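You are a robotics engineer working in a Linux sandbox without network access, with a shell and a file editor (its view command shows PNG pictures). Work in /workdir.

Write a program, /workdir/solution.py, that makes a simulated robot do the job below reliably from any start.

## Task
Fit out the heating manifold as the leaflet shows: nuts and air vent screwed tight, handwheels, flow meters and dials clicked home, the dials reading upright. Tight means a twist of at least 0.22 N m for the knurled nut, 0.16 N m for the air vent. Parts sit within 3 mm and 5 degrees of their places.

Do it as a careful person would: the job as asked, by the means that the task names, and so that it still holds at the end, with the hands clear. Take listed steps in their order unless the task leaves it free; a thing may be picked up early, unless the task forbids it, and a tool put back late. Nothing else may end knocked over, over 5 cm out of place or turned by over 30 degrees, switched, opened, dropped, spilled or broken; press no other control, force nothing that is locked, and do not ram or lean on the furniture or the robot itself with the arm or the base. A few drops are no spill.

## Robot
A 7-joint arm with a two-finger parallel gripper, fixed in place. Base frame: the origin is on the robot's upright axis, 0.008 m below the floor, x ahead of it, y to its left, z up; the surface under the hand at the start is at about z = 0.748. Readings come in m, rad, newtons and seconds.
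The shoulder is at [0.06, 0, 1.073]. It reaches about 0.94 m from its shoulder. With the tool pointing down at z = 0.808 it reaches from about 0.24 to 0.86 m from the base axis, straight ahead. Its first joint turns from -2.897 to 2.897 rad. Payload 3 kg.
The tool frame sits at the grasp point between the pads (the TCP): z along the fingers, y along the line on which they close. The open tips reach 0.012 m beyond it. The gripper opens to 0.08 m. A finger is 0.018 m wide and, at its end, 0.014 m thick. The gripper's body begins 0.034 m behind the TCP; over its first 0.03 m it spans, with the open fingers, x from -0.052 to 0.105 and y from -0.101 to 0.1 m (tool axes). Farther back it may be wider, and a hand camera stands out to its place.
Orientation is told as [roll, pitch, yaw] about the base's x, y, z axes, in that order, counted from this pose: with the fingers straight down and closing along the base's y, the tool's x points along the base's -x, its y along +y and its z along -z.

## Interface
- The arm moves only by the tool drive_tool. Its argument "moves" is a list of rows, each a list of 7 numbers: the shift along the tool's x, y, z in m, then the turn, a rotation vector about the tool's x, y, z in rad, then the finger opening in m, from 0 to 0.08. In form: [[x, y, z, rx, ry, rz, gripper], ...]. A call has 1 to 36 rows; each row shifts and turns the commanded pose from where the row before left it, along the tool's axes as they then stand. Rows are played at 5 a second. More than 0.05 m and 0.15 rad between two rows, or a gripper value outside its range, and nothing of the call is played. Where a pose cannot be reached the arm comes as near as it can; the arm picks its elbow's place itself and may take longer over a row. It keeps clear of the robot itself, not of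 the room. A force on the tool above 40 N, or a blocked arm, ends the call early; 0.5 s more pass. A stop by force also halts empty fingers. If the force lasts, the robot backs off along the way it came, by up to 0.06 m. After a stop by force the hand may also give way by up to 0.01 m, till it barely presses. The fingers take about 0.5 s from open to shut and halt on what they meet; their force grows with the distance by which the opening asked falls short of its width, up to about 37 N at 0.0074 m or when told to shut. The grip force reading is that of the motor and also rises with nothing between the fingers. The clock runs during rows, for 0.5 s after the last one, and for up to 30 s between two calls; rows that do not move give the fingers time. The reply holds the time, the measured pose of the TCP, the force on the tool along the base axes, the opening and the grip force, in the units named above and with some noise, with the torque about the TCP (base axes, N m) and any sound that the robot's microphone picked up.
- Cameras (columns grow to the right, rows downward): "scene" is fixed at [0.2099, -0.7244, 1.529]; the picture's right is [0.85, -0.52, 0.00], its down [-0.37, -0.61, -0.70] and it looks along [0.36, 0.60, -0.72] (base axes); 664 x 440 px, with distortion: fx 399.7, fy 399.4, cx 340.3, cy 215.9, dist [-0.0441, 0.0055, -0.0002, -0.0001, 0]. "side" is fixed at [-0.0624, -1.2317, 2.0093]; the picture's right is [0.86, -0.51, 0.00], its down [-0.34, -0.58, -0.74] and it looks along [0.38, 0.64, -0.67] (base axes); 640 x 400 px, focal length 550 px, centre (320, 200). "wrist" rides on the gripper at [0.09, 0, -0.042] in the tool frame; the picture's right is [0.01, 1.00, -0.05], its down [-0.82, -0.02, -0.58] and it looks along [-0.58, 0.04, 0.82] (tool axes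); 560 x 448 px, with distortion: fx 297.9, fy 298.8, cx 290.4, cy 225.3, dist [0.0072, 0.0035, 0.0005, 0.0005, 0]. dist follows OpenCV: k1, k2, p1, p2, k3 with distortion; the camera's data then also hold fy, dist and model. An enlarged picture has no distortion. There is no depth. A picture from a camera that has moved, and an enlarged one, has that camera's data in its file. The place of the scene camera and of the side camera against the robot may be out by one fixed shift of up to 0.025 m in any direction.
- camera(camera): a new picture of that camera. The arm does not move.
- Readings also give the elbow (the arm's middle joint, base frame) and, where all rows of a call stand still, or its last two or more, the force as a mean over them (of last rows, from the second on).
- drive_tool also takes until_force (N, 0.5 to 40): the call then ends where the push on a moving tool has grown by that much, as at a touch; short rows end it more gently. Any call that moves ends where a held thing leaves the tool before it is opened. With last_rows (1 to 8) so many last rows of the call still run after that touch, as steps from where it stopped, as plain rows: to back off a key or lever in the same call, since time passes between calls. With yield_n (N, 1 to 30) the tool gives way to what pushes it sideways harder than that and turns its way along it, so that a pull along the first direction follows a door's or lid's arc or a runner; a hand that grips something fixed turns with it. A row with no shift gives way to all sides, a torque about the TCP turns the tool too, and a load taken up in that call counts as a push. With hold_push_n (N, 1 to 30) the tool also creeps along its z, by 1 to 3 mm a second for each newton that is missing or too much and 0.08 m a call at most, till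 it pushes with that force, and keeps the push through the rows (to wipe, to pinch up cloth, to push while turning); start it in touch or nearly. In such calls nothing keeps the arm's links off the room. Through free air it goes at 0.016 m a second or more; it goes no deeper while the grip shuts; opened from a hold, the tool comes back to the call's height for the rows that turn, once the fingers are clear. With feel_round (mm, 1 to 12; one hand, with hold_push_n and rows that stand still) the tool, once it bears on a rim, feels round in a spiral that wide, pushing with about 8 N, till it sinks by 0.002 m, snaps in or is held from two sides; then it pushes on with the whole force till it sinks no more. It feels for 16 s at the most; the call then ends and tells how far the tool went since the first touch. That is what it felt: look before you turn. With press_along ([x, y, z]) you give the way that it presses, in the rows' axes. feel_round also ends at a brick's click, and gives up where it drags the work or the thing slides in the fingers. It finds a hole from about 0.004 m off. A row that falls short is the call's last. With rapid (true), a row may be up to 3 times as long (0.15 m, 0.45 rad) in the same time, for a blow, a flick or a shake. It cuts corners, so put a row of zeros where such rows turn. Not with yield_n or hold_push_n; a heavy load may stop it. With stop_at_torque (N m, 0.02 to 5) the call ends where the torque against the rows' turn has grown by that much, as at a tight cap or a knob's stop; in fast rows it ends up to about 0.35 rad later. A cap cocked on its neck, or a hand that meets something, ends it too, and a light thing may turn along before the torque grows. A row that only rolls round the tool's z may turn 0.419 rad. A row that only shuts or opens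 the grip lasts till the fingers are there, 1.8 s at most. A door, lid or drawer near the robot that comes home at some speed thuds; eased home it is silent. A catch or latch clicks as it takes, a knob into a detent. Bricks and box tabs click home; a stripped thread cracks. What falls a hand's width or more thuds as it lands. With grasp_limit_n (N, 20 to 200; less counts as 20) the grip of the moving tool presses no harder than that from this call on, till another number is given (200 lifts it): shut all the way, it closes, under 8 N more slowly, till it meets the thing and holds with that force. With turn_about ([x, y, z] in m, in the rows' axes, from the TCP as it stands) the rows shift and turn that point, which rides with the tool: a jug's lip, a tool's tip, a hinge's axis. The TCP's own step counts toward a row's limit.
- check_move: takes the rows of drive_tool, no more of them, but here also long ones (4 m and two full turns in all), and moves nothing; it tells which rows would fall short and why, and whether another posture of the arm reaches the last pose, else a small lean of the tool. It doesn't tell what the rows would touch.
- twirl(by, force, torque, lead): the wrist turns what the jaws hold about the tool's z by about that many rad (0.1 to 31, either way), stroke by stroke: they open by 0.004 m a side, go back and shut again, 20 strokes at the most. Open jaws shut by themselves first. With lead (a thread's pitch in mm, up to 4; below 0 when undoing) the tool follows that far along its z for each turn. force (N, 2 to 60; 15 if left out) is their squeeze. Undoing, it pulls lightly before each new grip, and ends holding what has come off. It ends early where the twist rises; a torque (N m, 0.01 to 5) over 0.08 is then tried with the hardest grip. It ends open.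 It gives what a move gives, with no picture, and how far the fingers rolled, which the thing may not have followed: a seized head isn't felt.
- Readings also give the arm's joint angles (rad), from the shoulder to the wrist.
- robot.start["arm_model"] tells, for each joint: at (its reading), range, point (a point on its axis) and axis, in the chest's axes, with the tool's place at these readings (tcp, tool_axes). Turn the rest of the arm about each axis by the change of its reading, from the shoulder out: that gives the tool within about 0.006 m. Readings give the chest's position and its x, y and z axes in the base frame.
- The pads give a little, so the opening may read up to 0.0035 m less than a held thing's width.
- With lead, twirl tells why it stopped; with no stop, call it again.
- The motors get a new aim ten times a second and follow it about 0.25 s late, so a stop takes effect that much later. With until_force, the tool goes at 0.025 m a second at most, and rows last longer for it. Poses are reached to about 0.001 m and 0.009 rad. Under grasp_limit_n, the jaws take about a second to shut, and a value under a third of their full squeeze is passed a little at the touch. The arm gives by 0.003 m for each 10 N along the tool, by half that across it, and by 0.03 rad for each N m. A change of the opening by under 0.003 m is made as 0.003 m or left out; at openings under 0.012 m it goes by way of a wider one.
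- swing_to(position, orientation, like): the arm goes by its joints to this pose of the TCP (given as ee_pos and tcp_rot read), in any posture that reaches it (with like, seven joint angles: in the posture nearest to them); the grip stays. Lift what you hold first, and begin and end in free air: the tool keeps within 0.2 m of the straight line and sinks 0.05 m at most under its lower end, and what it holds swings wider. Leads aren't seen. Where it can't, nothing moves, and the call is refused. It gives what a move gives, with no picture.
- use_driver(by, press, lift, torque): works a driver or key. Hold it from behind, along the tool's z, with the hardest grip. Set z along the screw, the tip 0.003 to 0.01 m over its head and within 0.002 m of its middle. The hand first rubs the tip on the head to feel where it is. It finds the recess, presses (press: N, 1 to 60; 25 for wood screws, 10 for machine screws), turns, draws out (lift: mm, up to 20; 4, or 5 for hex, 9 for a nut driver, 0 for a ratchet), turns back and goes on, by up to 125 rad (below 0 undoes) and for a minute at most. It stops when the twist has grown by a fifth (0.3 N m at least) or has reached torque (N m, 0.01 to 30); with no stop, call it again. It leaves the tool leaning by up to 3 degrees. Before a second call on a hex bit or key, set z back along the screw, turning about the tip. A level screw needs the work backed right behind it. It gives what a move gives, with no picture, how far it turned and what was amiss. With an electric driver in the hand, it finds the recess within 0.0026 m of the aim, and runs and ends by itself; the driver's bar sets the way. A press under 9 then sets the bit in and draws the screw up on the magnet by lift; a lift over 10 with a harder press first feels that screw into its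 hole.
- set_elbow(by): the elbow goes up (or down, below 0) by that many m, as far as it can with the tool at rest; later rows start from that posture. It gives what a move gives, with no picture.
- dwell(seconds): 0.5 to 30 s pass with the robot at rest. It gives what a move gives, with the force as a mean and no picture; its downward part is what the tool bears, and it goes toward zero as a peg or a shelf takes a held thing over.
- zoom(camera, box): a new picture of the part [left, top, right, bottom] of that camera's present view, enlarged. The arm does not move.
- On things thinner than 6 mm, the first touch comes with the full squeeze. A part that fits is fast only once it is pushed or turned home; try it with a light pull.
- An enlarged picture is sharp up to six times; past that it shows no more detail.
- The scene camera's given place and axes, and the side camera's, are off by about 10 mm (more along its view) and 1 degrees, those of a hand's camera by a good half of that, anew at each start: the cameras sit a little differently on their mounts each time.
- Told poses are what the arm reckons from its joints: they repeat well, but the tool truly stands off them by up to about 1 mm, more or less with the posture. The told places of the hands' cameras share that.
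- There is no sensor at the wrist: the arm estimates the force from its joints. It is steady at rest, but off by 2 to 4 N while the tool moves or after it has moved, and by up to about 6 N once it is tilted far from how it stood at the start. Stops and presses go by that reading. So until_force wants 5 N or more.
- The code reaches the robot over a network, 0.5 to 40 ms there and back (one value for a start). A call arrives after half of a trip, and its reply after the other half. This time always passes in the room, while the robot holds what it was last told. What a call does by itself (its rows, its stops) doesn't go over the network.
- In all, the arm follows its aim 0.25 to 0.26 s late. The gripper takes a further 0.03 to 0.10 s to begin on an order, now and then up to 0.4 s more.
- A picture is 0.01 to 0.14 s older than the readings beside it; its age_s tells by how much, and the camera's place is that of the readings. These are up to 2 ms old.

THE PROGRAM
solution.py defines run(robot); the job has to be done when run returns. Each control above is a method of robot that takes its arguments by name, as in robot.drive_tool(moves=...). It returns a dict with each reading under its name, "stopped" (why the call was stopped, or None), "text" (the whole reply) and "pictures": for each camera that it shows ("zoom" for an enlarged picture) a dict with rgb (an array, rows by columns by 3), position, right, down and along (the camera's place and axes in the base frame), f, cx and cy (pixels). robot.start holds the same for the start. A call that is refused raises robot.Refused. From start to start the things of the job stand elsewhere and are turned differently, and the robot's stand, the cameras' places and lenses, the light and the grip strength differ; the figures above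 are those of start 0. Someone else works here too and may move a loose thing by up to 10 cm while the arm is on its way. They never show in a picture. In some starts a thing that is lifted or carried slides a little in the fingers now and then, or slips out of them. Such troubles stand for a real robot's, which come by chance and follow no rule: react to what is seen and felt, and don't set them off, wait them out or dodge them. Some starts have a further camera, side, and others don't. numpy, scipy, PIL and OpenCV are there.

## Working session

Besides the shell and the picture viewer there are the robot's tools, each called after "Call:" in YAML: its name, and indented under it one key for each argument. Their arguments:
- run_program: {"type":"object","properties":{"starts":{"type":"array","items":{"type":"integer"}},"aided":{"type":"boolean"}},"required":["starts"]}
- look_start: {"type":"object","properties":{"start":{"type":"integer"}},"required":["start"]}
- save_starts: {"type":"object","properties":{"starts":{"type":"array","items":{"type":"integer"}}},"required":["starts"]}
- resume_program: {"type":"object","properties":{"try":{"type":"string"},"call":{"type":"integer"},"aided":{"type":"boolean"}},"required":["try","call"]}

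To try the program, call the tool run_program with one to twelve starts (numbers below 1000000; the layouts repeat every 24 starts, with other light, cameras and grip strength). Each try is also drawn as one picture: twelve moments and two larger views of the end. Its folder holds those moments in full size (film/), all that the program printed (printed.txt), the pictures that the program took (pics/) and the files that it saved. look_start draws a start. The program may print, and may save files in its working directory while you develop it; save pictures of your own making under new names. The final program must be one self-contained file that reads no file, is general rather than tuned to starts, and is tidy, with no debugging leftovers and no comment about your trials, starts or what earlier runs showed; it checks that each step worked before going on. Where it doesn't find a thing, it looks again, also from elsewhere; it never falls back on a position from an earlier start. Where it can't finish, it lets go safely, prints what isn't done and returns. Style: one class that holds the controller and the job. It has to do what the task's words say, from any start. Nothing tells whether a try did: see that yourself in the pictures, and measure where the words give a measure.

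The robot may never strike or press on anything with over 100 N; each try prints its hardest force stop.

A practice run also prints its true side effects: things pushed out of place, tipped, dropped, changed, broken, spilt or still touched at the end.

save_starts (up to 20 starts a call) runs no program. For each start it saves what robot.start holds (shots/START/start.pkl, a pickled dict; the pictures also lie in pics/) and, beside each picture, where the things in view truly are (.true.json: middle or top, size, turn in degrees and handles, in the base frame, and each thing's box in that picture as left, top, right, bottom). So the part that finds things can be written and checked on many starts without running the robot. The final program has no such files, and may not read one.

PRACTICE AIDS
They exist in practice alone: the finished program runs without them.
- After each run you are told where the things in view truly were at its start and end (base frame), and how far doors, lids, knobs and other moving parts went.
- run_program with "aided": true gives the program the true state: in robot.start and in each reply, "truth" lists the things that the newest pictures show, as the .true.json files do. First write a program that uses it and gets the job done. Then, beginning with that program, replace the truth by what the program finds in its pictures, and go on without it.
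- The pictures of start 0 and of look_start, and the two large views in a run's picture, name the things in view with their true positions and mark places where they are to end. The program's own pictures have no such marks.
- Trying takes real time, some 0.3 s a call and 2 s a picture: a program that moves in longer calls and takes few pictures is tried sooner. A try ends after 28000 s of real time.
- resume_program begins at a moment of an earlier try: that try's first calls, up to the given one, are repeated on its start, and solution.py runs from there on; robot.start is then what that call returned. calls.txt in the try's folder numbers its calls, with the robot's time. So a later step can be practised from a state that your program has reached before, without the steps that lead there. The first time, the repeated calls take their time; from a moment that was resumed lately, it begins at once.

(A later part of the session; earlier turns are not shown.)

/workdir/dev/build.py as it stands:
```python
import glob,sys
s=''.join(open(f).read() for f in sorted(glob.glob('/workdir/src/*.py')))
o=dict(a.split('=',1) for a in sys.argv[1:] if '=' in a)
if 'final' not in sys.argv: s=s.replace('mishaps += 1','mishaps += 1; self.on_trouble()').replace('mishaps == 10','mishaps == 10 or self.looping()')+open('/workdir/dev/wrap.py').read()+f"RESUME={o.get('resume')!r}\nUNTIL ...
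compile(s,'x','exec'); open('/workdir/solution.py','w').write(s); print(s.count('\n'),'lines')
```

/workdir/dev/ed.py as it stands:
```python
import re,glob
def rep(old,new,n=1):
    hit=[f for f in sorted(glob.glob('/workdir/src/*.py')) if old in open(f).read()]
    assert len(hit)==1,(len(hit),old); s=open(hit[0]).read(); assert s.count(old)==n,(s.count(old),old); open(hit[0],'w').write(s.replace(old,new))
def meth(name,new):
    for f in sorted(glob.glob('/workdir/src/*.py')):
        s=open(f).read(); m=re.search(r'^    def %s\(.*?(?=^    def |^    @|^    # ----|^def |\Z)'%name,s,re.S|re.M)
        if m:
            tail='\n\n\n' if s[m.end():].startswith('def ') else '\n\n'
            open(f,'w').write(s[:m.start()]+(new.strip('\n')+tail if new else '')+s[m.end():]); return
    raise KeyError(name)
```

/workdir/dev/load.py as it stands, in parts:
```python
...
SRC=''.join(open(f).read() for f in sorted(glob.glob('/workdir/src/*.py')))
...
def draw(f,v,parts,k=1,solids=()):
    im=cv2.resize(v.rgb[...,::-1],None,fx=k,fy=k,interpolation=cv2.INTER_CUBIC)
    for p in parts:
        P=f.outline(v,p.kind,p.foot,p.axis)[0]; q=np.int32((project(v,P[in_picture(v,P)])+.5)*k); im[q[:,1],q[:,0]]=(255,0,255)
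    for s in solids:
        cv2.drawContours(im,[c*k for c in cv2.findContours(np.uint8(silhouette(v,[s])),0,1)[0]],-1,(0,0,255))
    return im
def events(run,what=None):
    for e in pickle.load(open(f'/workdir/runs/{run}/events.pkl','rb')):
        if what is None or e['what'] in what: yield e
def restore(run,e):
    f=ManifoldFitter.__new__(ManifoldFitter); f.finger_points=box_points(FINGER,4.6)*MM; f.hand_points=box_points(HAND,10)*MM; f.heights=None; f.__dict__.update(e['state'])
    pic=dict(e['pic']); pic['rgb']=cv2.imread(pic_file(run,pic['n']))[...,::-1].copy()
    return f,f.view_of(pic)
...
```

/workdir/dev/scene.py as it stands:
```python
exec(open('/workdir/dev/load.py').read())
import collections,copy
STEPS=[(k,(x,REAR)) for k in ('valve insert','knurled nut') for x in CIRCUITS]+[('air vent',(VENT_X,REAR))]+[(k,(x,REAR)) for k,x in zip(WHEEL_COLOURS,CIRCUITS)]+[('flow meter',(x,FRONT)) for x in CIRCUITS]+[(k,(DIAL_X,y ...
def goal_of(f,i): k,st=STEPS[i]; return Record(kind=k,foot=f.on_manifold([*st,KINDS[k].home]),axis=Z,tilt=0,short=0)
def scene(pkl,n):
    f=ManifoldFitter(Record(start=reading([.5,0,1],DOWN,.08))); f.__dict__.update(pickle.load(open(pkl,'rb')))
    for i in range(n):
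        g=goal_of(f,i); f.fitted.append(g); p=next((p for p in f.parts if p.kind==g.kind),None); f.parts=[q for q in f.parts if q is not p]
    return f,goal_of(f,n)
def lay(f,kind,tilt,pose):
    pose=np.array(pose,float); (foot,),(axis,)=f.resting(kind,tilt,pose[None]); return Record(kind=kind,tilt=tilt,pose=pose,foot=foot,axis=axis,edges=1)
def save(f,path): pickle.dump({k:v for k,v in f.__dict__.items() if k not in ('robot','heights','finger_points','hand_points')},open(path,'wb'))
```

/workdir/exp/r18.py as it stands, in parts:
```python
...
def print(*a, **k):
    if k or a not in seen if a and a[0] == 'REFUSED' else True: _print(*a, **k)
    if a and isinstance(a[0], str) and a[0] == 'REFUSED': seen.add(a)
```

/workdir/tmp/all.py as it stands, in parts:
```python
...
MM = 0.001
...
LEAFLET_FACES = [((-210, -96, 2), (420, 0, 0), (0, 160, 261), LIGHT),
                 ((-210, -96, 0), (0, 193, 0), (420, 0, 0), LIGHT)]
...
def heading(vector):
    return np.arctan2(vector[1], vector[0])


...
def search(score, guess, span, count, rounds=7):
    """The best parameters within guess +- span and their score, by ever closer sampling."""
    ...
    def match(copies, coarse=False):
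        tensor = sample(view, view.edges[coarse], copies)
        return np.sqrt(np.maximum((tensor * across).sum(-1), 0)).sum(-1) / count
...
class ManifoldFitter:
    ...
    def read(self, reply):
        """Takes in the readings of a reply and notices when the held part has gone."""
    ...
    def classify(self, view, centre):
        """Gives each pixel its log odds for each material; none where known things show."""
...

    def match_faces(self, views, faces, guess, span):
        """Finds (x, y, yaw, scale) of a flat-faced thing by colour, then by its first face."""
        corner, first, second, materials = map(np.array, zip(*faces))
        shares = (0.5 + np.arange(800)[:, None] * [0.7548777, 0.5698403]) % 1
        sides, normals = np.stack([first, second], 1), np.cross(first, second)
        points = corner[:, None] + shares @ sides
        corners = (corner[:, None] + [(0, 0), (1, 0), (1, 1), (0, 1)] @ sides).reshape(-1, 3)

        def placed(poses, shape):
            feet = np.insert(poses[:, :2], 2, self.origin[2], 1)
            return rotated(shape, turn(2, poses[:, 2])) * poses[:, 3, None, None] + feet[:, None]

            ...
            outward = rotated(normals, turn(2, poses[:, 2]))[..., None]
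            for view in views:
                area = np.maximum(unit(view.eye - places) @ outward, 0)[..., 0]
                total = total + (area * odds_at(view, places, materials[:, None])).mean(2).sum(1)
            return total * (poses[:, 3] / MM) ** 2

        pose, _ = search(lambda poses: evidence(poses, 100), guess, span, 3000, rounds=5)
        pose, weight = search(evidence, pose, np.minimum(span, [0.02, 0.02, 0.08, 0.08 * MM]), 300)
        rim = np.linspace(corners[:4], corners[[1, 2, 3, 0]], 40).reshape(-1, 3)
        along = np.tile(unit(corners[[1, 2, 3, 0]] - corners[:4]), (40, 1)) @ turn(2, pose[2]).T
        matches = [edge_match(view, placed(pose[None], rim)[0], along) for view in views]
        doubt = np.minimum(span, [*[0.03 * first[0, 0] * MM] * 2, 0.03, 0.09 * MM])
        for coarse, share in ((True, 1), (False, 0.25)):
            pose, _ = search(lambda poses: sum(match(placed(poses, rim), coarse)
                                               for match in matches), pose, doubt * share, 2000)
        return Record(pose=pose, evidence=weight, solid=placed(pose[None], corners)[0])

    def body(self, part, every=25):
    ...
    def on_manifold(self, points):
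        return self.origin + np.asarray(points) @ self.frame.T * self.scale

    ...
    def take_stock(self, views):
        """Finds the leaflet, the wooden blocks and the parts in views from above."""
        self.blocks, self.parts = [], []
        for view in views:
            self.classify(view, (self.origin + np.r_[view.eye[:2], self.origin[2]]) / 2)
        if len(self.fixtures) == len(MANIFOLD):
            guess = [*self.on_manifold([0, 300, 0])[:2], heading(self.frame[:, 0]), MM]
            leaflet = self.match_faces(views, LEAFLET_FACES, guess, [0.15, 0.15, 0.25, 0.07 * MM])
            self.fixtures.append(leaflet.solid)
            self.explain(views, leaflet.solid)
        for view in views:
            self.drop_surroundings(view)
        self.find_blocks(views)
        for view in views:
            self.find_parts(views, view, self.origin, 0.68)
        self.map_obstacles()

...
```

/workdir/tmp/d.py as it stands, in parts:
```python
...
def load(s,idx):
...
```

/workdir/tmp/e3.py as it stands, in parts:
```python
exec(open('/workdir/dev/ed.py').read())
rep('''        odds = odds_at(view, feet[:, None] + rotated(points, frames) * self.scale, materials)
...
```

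```bash
cd /workdir && cat dev/t_leaf.py | head -20; cat > tmp/t1.py <<'E'
exec(open('/workdir/dev/scene.py').read())
run='050_start71'; s=pickle.load(open(f'runs/{run}/state0.pkl','rb')); s2=pickle.load(open('runs/044_start47/state0.pkl','rb'))
ims=[]
for e in list(events(run,['survey']))[:6]:
    f,v=restore(run,e); ims.append(draw(f,v,[],1,[s['fixtures'][-1][:4],s2['fixtures'][-1][:4]]))
cv2.imwrite('tmp/a.png',cv2.resize(np.vstack([np.hstack(ims[:3]),np.hstack(ims[3:])]),None,fx=.8,fy=.8,interpolation=cv2.INTER_AREA))
E
python tmp/t1.py
```

```text
exec(open('/workdir/dev/load.py').read())
L=[]
for run in sys.argv[1:]:
    run,*show=os.path.basename(run).split(':')
    E=list(events(run,['survey']))[:6]; R=[restore(run,e) for e in E]; f=R[-1][0]; V=[r[1] for r in R]
    T=[t for e in E for t in e['truth'] if 'leaflet' in t['name']]; N=[t for e in E for t in e['truth'] if 'nut' in t['name']]
    f.drop_surroundings=lambda v:1/0
    try: f.take_stock(V)
    except ZeroDivisionError: pass
    s=f.fixtures[-1]; t=T[0]
    pass
    ax=unit(s[1]-s[0]); c=s[4:].mean(0); d=(c-t['centre'])@np.c_[ax,np.cross(Z,ax)]
    print(run,'scale %.3f'%(f.scale*1000),'fit width %.0f'%(np.linalg.norm(s[1]-s[0])*1000),'true',t['size'],'off',d*1000,'yaw %.1f'%np.degrees(heading(ax)),t.get('yaw',t.get('turn')))
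    if show: L+=[draw(f,v,[],1,[s]) for v in V]
if L: mont(L,'tmp/a.png',3,1)
```

View /workdir/tmp/a.png

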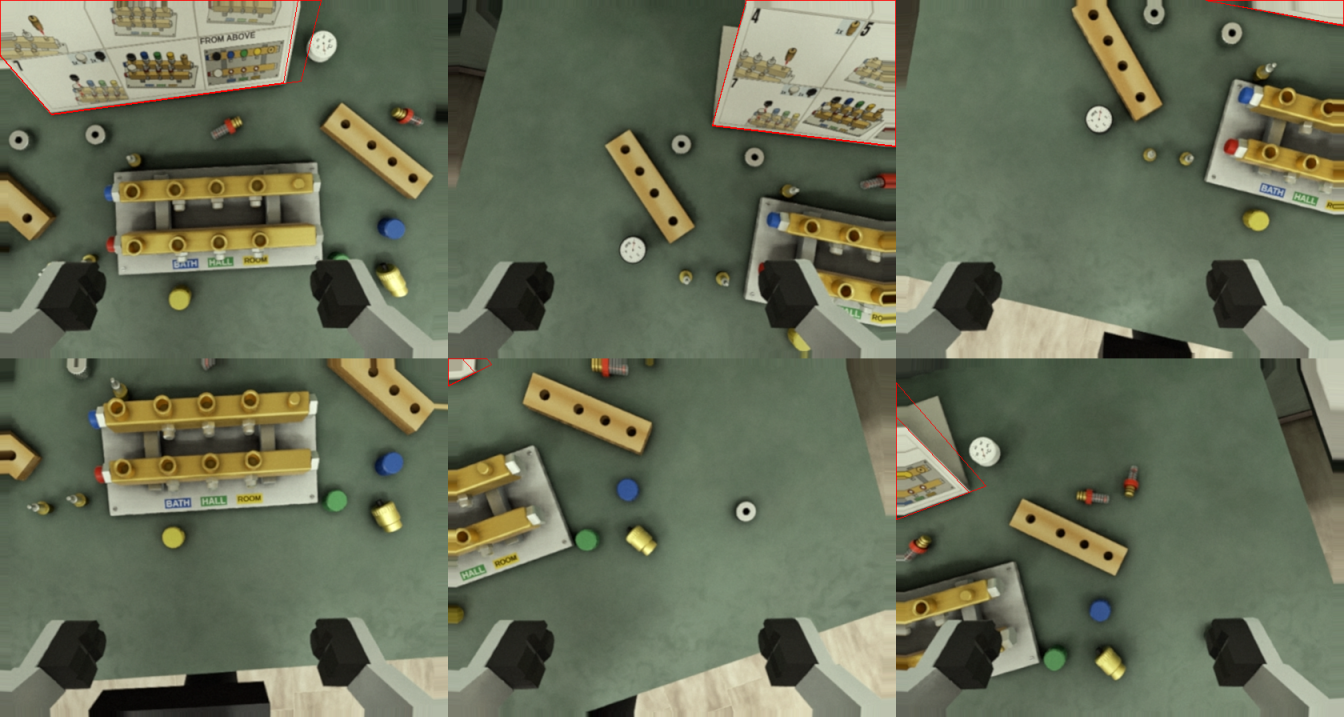

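```bash
cd /workdir && cat > dev/t_leaf2.py <<'E'
exec(open('/workdir/dev/scene.py').read())
VAR={'old':SRC,'wide':SRC.replace('0.03 * first[0, 0] * MM','0.06 * first[0, 0] * MM').replace('doubt * share, 2000','doubt * share, 6000')}
NS={}
for k,s in VAR.items():
    NS[k]={}; exec(s.replace("pose, _ = search(lambda poses: sum(match(","pose, self.sc = search(lambda poses: sum(match(").replace("        rim = np.linspace(corners","        self.first=pose\n        rim = np.linspace(corners"),NS[k])
R=[r.split('/')[1] for r in glob.glob('runs/0[2345]*/state0.pkl') if int(r[5:8])>=30]
R=[r for r in sorted(R,key=lambda r:int(r.split('start')[1])%24) if int(r.split('start')[1])%2==int(sys.argv[1])]
for run in R:
    E=list(events(run,['survey']))[:6]; RR=[restore(run,e) for e in E]; f=RR[-1][0]; V=[r[1] for r in RR]
    for view in V: f.classify(view, (f.origin + np.r_[view.eye[:2], f.origin[2]]) / 2)
    guess = [*f.on_manifold([0, 300, 0])[:2], heading(f.frame[:, 0]), MM]; out=[]
    for k in NS:
        l=NS[k]['ManifoldFitter'].match_faces(f,V,LEAFLET_FACES,guess,[0.15, 0.15, 0.25, 0.07 * MM])
        out.append('%d %d %.1f w%d e%.2f'%(*(l.pose*[1000,1000,57.3,420000]),f.sc))
    print(int(run.split('start')[1])%24,run[9:],'%d %d %.1f w%d |'%tuple(f.first*[1000,1000,57.3,420000]),' | '.join(out),flush=True)
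E
(timeout 560 python dev/t_leaf2.py 0 > tmp/o1.txt 2>&1 &) ; timeout 560 python dev/t_leaf2.py 1 > tmp/o2.txt 2>&1; sleep 15; cat tmp/o1.txt tmp/o2.txt | sort -n
```

```text
4 76 927 63 -96.1 w431 | 922 62 -95.9 w401 e5.93 | 922 62 -95.9 w401 e5.93
6 78 951 83 -86.2 w447 | 944 83 -86.1 w412 e6.75 | 944 83 -86.0 w412 e6.75
8 104 636 -657 -130.1 w471 | 624 -664 -129.4 w445 e5.61 | 619 -666 -129.2 w434 e6.44
9 81 970 -65 -95.7 w431 | 967 -61 -95.6 w416 e5.82 | 967 -61 -95.6 w416 e5.82
10 82 952 -68 -91.6 w466 | 946 -69 -91.3 w431 e5.36 | 946 -68 -91.3 w431 e5.36
11 83 752 625 -38.8 w422 | 748 617 -37.1 w394 e3.57 | 748 617 -37.1 w394 e3.57
12 36 919 62 -90.8 w448 | 915 62 -91.2 w418 e6.65 | 915 62 -91.2 w418 e6.65
12 60 920 61 -91.7 w449 | 913 59 -91.6 w421 e5.73 | 913 59 -91.6 w421 e5.73
13 37 957 24 -88.6 w424 | 951 23 -88.2 w390 e7.93 | 951 23 -88.2 w390 e7.93
13 61 958 25 -87.6 w422 | 951 23 -88.2 w390 e4.78 | 951 23 -88.2 w390 e4.78
14 38 898 -100 -90.7 w470 | 896 -99 -90.4 w445 e4.25 | 896 -99 -90.4 w445 e4.25
14 62 905 -97 -89.3 w474 | 895 -101 -90.4 w445 e3.93 | 895 -101 -90.4 w445 e3.93
15 15 911 9 -84.8 w462 | 905 9 -83.7 w429 e4.90 | 905 9 -83.7 w429 e4.90
15 39 912 11 -84.7 w463 | 905 10 -83.9 w429 e7.22 | 905 10 -83.9 w429 e7.22
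15 63 909 9 -84.8 w461 | 903 8 -83.9 w429 e7.01 | 903 9 -83.9 w429 e7.01
16 40 923 187 -93.2 w417 | 917 186 -93.5 w389 e6.66 | 917 186 -93.5 w389 e6.66
16 64 931 186 -92.2 w425 | 918 187 -93.3 w387 e6.10 | 918 187 -93.3 w387 e6.10
17 41 898 -178 -88.8 w462 | 892 -180 -88.8 w430 e7.50 | 892 -180 -88.8 w429 e7.50
17 65 900 -175 -87.0 w466 | 890 -182 -88.8 w431 e8.11 | 890 -182 -88.8 w431 e8.11
18 18 884 95 -92.2 w417 | 879 95 -92.7 w391 e6.24 | 879 95 -92.7 w391 e6.25
18 42 882 95 -92.8 w418 | 879 96 -92.6 w393 e7.40 | 879 96 -92.6 w393 e7.40
18 66 884 96 -92.4 w417 | 879 95 -92.5 w394 e5.18 | 879 95 -92.5 w394 e5.18
19 43 955 107 -90.4 w422 | 950 107 -90.4 w396 e4.73 | 950 107 -90.5 w396 e4.73
19 67 954 110 -90.5 w430 | 950 109 -90.3 w396 e7.48 | 950 109 -90.3 w396 e7.48
20 44 908 201 -89.5 w421 | 903 202 -89.8 w393 e4.15 | 903 202 -89.8 w393 e4.15
20 68 908 200 -89.4 w417 | 903 199 -90.0 w394 e7.49 | 903 199 -90.0 w394 e7.49
21 45 968 1 -95.2 w463 | 962 3 -95.5 w433 e4.48 | 962 3 -95.5 w433 e4.48
21 69 971 3 -95.5 w474 | 962 3 -95.6 w434 e5.26 | 962 3 -95.6 w434 e5.26
22 46 978 11 -87.8 w445 | 974 10 -88.0 w420 e6.12 | 974 10 -88.0 w420 e6.12
22 70 976 4 -88.4 w442 | 972 3 -88.5 w418 e4.10 | 972 3 -88.5 w419 e4.10
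23 47 923 45 -84.4 w432 | 920 46 -84.5 w408 e5.56 | 919 46 -84.5 w408 e5.56
23 71 936 25 -83.6 w467 | 927 31 -84.4 w439 e3.42 | 927 31 -84.4 w439 e3.42
```

```bash
cd /workdir && python - <<'E'
s=open('dev/t_leaf2.py').read()
s=s.replace("'wide':SRC.replace(","'wide':SRC.replace('0.03, 0.09 * MM','0.04, 0.15 * MM').replace(").replace("0.25, 0.07 * MM]","0.25, (0.07 if k=='old' else .15) * MM]").replace("6000","4000").replace("0.06 * first","0.05 * first")
s=s.replace("    print(int(run","    if abs(float(out[0].split('e')[1])-float(out[1].split('e')[1]))>.03 or run.endswith('71'): print(int(run").replace(">=30]",">=24]")
open('dev/t_leaf2.py','w').write(s)
E
(timeout 560 python dev/t_leaf2.py 0 > tmp/o1.txt 2>&1 &) ; timeout 560 python dev/t_leaf2.py 1 > tmp/o2.txt 2>&1; sleep 25; cat tmp/o1.txt tmp/o2.txt | sort -n
```

```text
1 97 967 106 -82.4 w431 | 962 104 -81.3 w399 e5.73 | 962 104 -81.3 w399 e5.69
2 50 979 42 -87.7 w462 | 972 41 -86.8 w425 e5.44 | 972 41 -86.8 w425 e5.41
2 74 977 43 -86.9 w459 | 970 41 -86.7 w424 e6.97 | 970 41 -86.7 w424 e7.01
3 51 830 571 -46.1 w476 | 837 554 -44.9 w434 e5.06 | 837 554 -45.0 w434 e5.14
4 52 926 63 -95.7 w426 | 921 62 -96.1 w400 e5.67 | 921 62 -96.1 w400 e5.64
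4 76 924 62 -95.9 w420 | 922 62 -95.9 w401 e5.93 | 922 62 -95.9 w401 e5.98
5 53 955 194 -84.3 w444 | 948 192 -84.6 w410 e4.22 | 948 192 -84.6 w410 e4.18
6 54 958 75 -85.4 w459 | 943 85 -86.2 w412 e7.58 | 943 84 -86.2 w413 e7.52
6 78 956 82 -89.0 w451 | 944 83 -86.1 w412 e6.75 | 944 83 -86.1 w412 e6.78
7 55 915 185 -87.8 w461 | 908 184 -87.6 w425 e4.62 | 908 184 -87.6 w425 e4.58
8 104 636 -657 -130.1 w474 | 624 -664 -129.4 w445 e5.61 | 619 -666 -129.3 w434 e6.40
9 81 970 -64 -95.6 w435 | 967 -61 -95.6 w416 e5.82 | 967 -61 -95.6 w416 e5.86
10 82 959 -75 -92.8 w496 | 946 -69 -91.3 w431 e5.36 | 946 -69 -91.3 w431 e5.25
12 36 922 63 -91.4 w454 | 915 62 -91.2 w418 e6.65 | 915 62 -91.3 w418 e6.70
13 37 956 38 -89.6 w422 | 951 23 -88.2 w390 e7.93 | 951 23 -88.2 w390 e7.86
13 61 956 20 -89.7 w414 | 951 23 -88.2 w390 e4.78 | 951 23 -88.2 w390 e4.74
14 38 902 -99 -90.2 w483 | 896 -99 -90.4 w445 e4.25 | 896 -99 -90.4 w445 e4.21
15 39 913 13 -84.1 w467 | 905 10 -83.9 w429 e7.22 | 905 10 -83.9 w429 e7.17
16 64 925 172 -94.0 w424 | 918 187 -93.3 w387 e6.10 | 918 187 -93.3 w387 e6.16
17 41 899 -178 -89.0 w464 | 892 -180 -88.8 w430 e7.50 | 892 -180 -88.8 w429 e7.46
18 18 883 94 -93.5 w419 | 879 95 -92.7 w391 e6.24 | 879 95 -92.7 w391 e6.20
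19 43 957 107 -90.3 w432 | 950 107 -90.4 w396 e4.73 | 950 107 -90.4 w396 e4.70
20 44 911 199 -90.7 w436 | 903 202 -89.8 w393 e4.15 | 903 202 -89.8 w393 e4.11
21 69 968 1 -96.7 w467 | 962 3 -95.6 w434 e5.26 | 962 3 -95.6 w434 e5.16
23 71 936 24 -83.7 w468 | 927 31 -84.4 w439 e3.42 | 919 44 -84.6 w410 e3.83
```

```bash
cd /workdir && cat > tmp/e1.py <<'E'
exec(open('/workdir/dev/ed.py').read())
rep('def match_faces(self, views, faces, guess, span):','def match_faces(self, views, faces, guess, span, slack=1):')
rep('doubt = np.minimum(span,','doubt = slack * np.minimum(span,')
rep('''            pose, _ = search(lambda poses: sum(match(placed(poses, rim), coarse)
                                               for match in matches), pose, doubt * share, 2000)
''','''            pose, _ = search(lambda poses: sum(match(placed(poses, rim), coarse)
                                               for match in matches),
                             pose, doubt * share, 2000 * slack ** 2)
''')
rep('''            leaflet = self.match_faces(views, LEAFLET_FACES, guess, [0.15, 0.15, 0.25, 0.07 * MM])
''','''            span = [0.15, 0.15, 0.25, 0.07 * MM]
            leaflet = self.match_faces(views, LEAFLET_FACES, guess, span, slack=2)
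''')
s=open('dev/t_leaf2.py').read()
s=re.sub(r"'wide':.*\n","'wide':SRC}\n",s).replace("(0.07 if k=='old' else .15) * MM]","0.07*MM],1+(k!='old')").replace('>.03','>.08')
open('dev/t_leaf2.py','w').write(s)
E
python tmp/e1.py
(timeout 560 python dev/t_leaf2.py 0 > tmp/o1.txt 2>&1 &) ; timeout 560 python dev/t_leaf2.py 1 > tmp/o2.txt 2>&1; sleep 15; cat tmp/o1.txt tmp/o2.txt | sort -n
```

```text
8 104 636 -657 -130.1 w471 | 624 -664 -129.4 w445 e5.61 | 619 -666 -129.3 w434 e6.44
11 83 752 625 -38.8 w422 | 748 617 -37.1 w394 e3.57 | 747 614 -38.1 w395 e3.77
23 71 936 25 -83.6 w467 | 927 31 -84.4 w439 e3.42 | 919 44 -84.6 w410 e3.83
```

```bash
cd /workdir && python dev/build.py
```

```text
1594 lines
```

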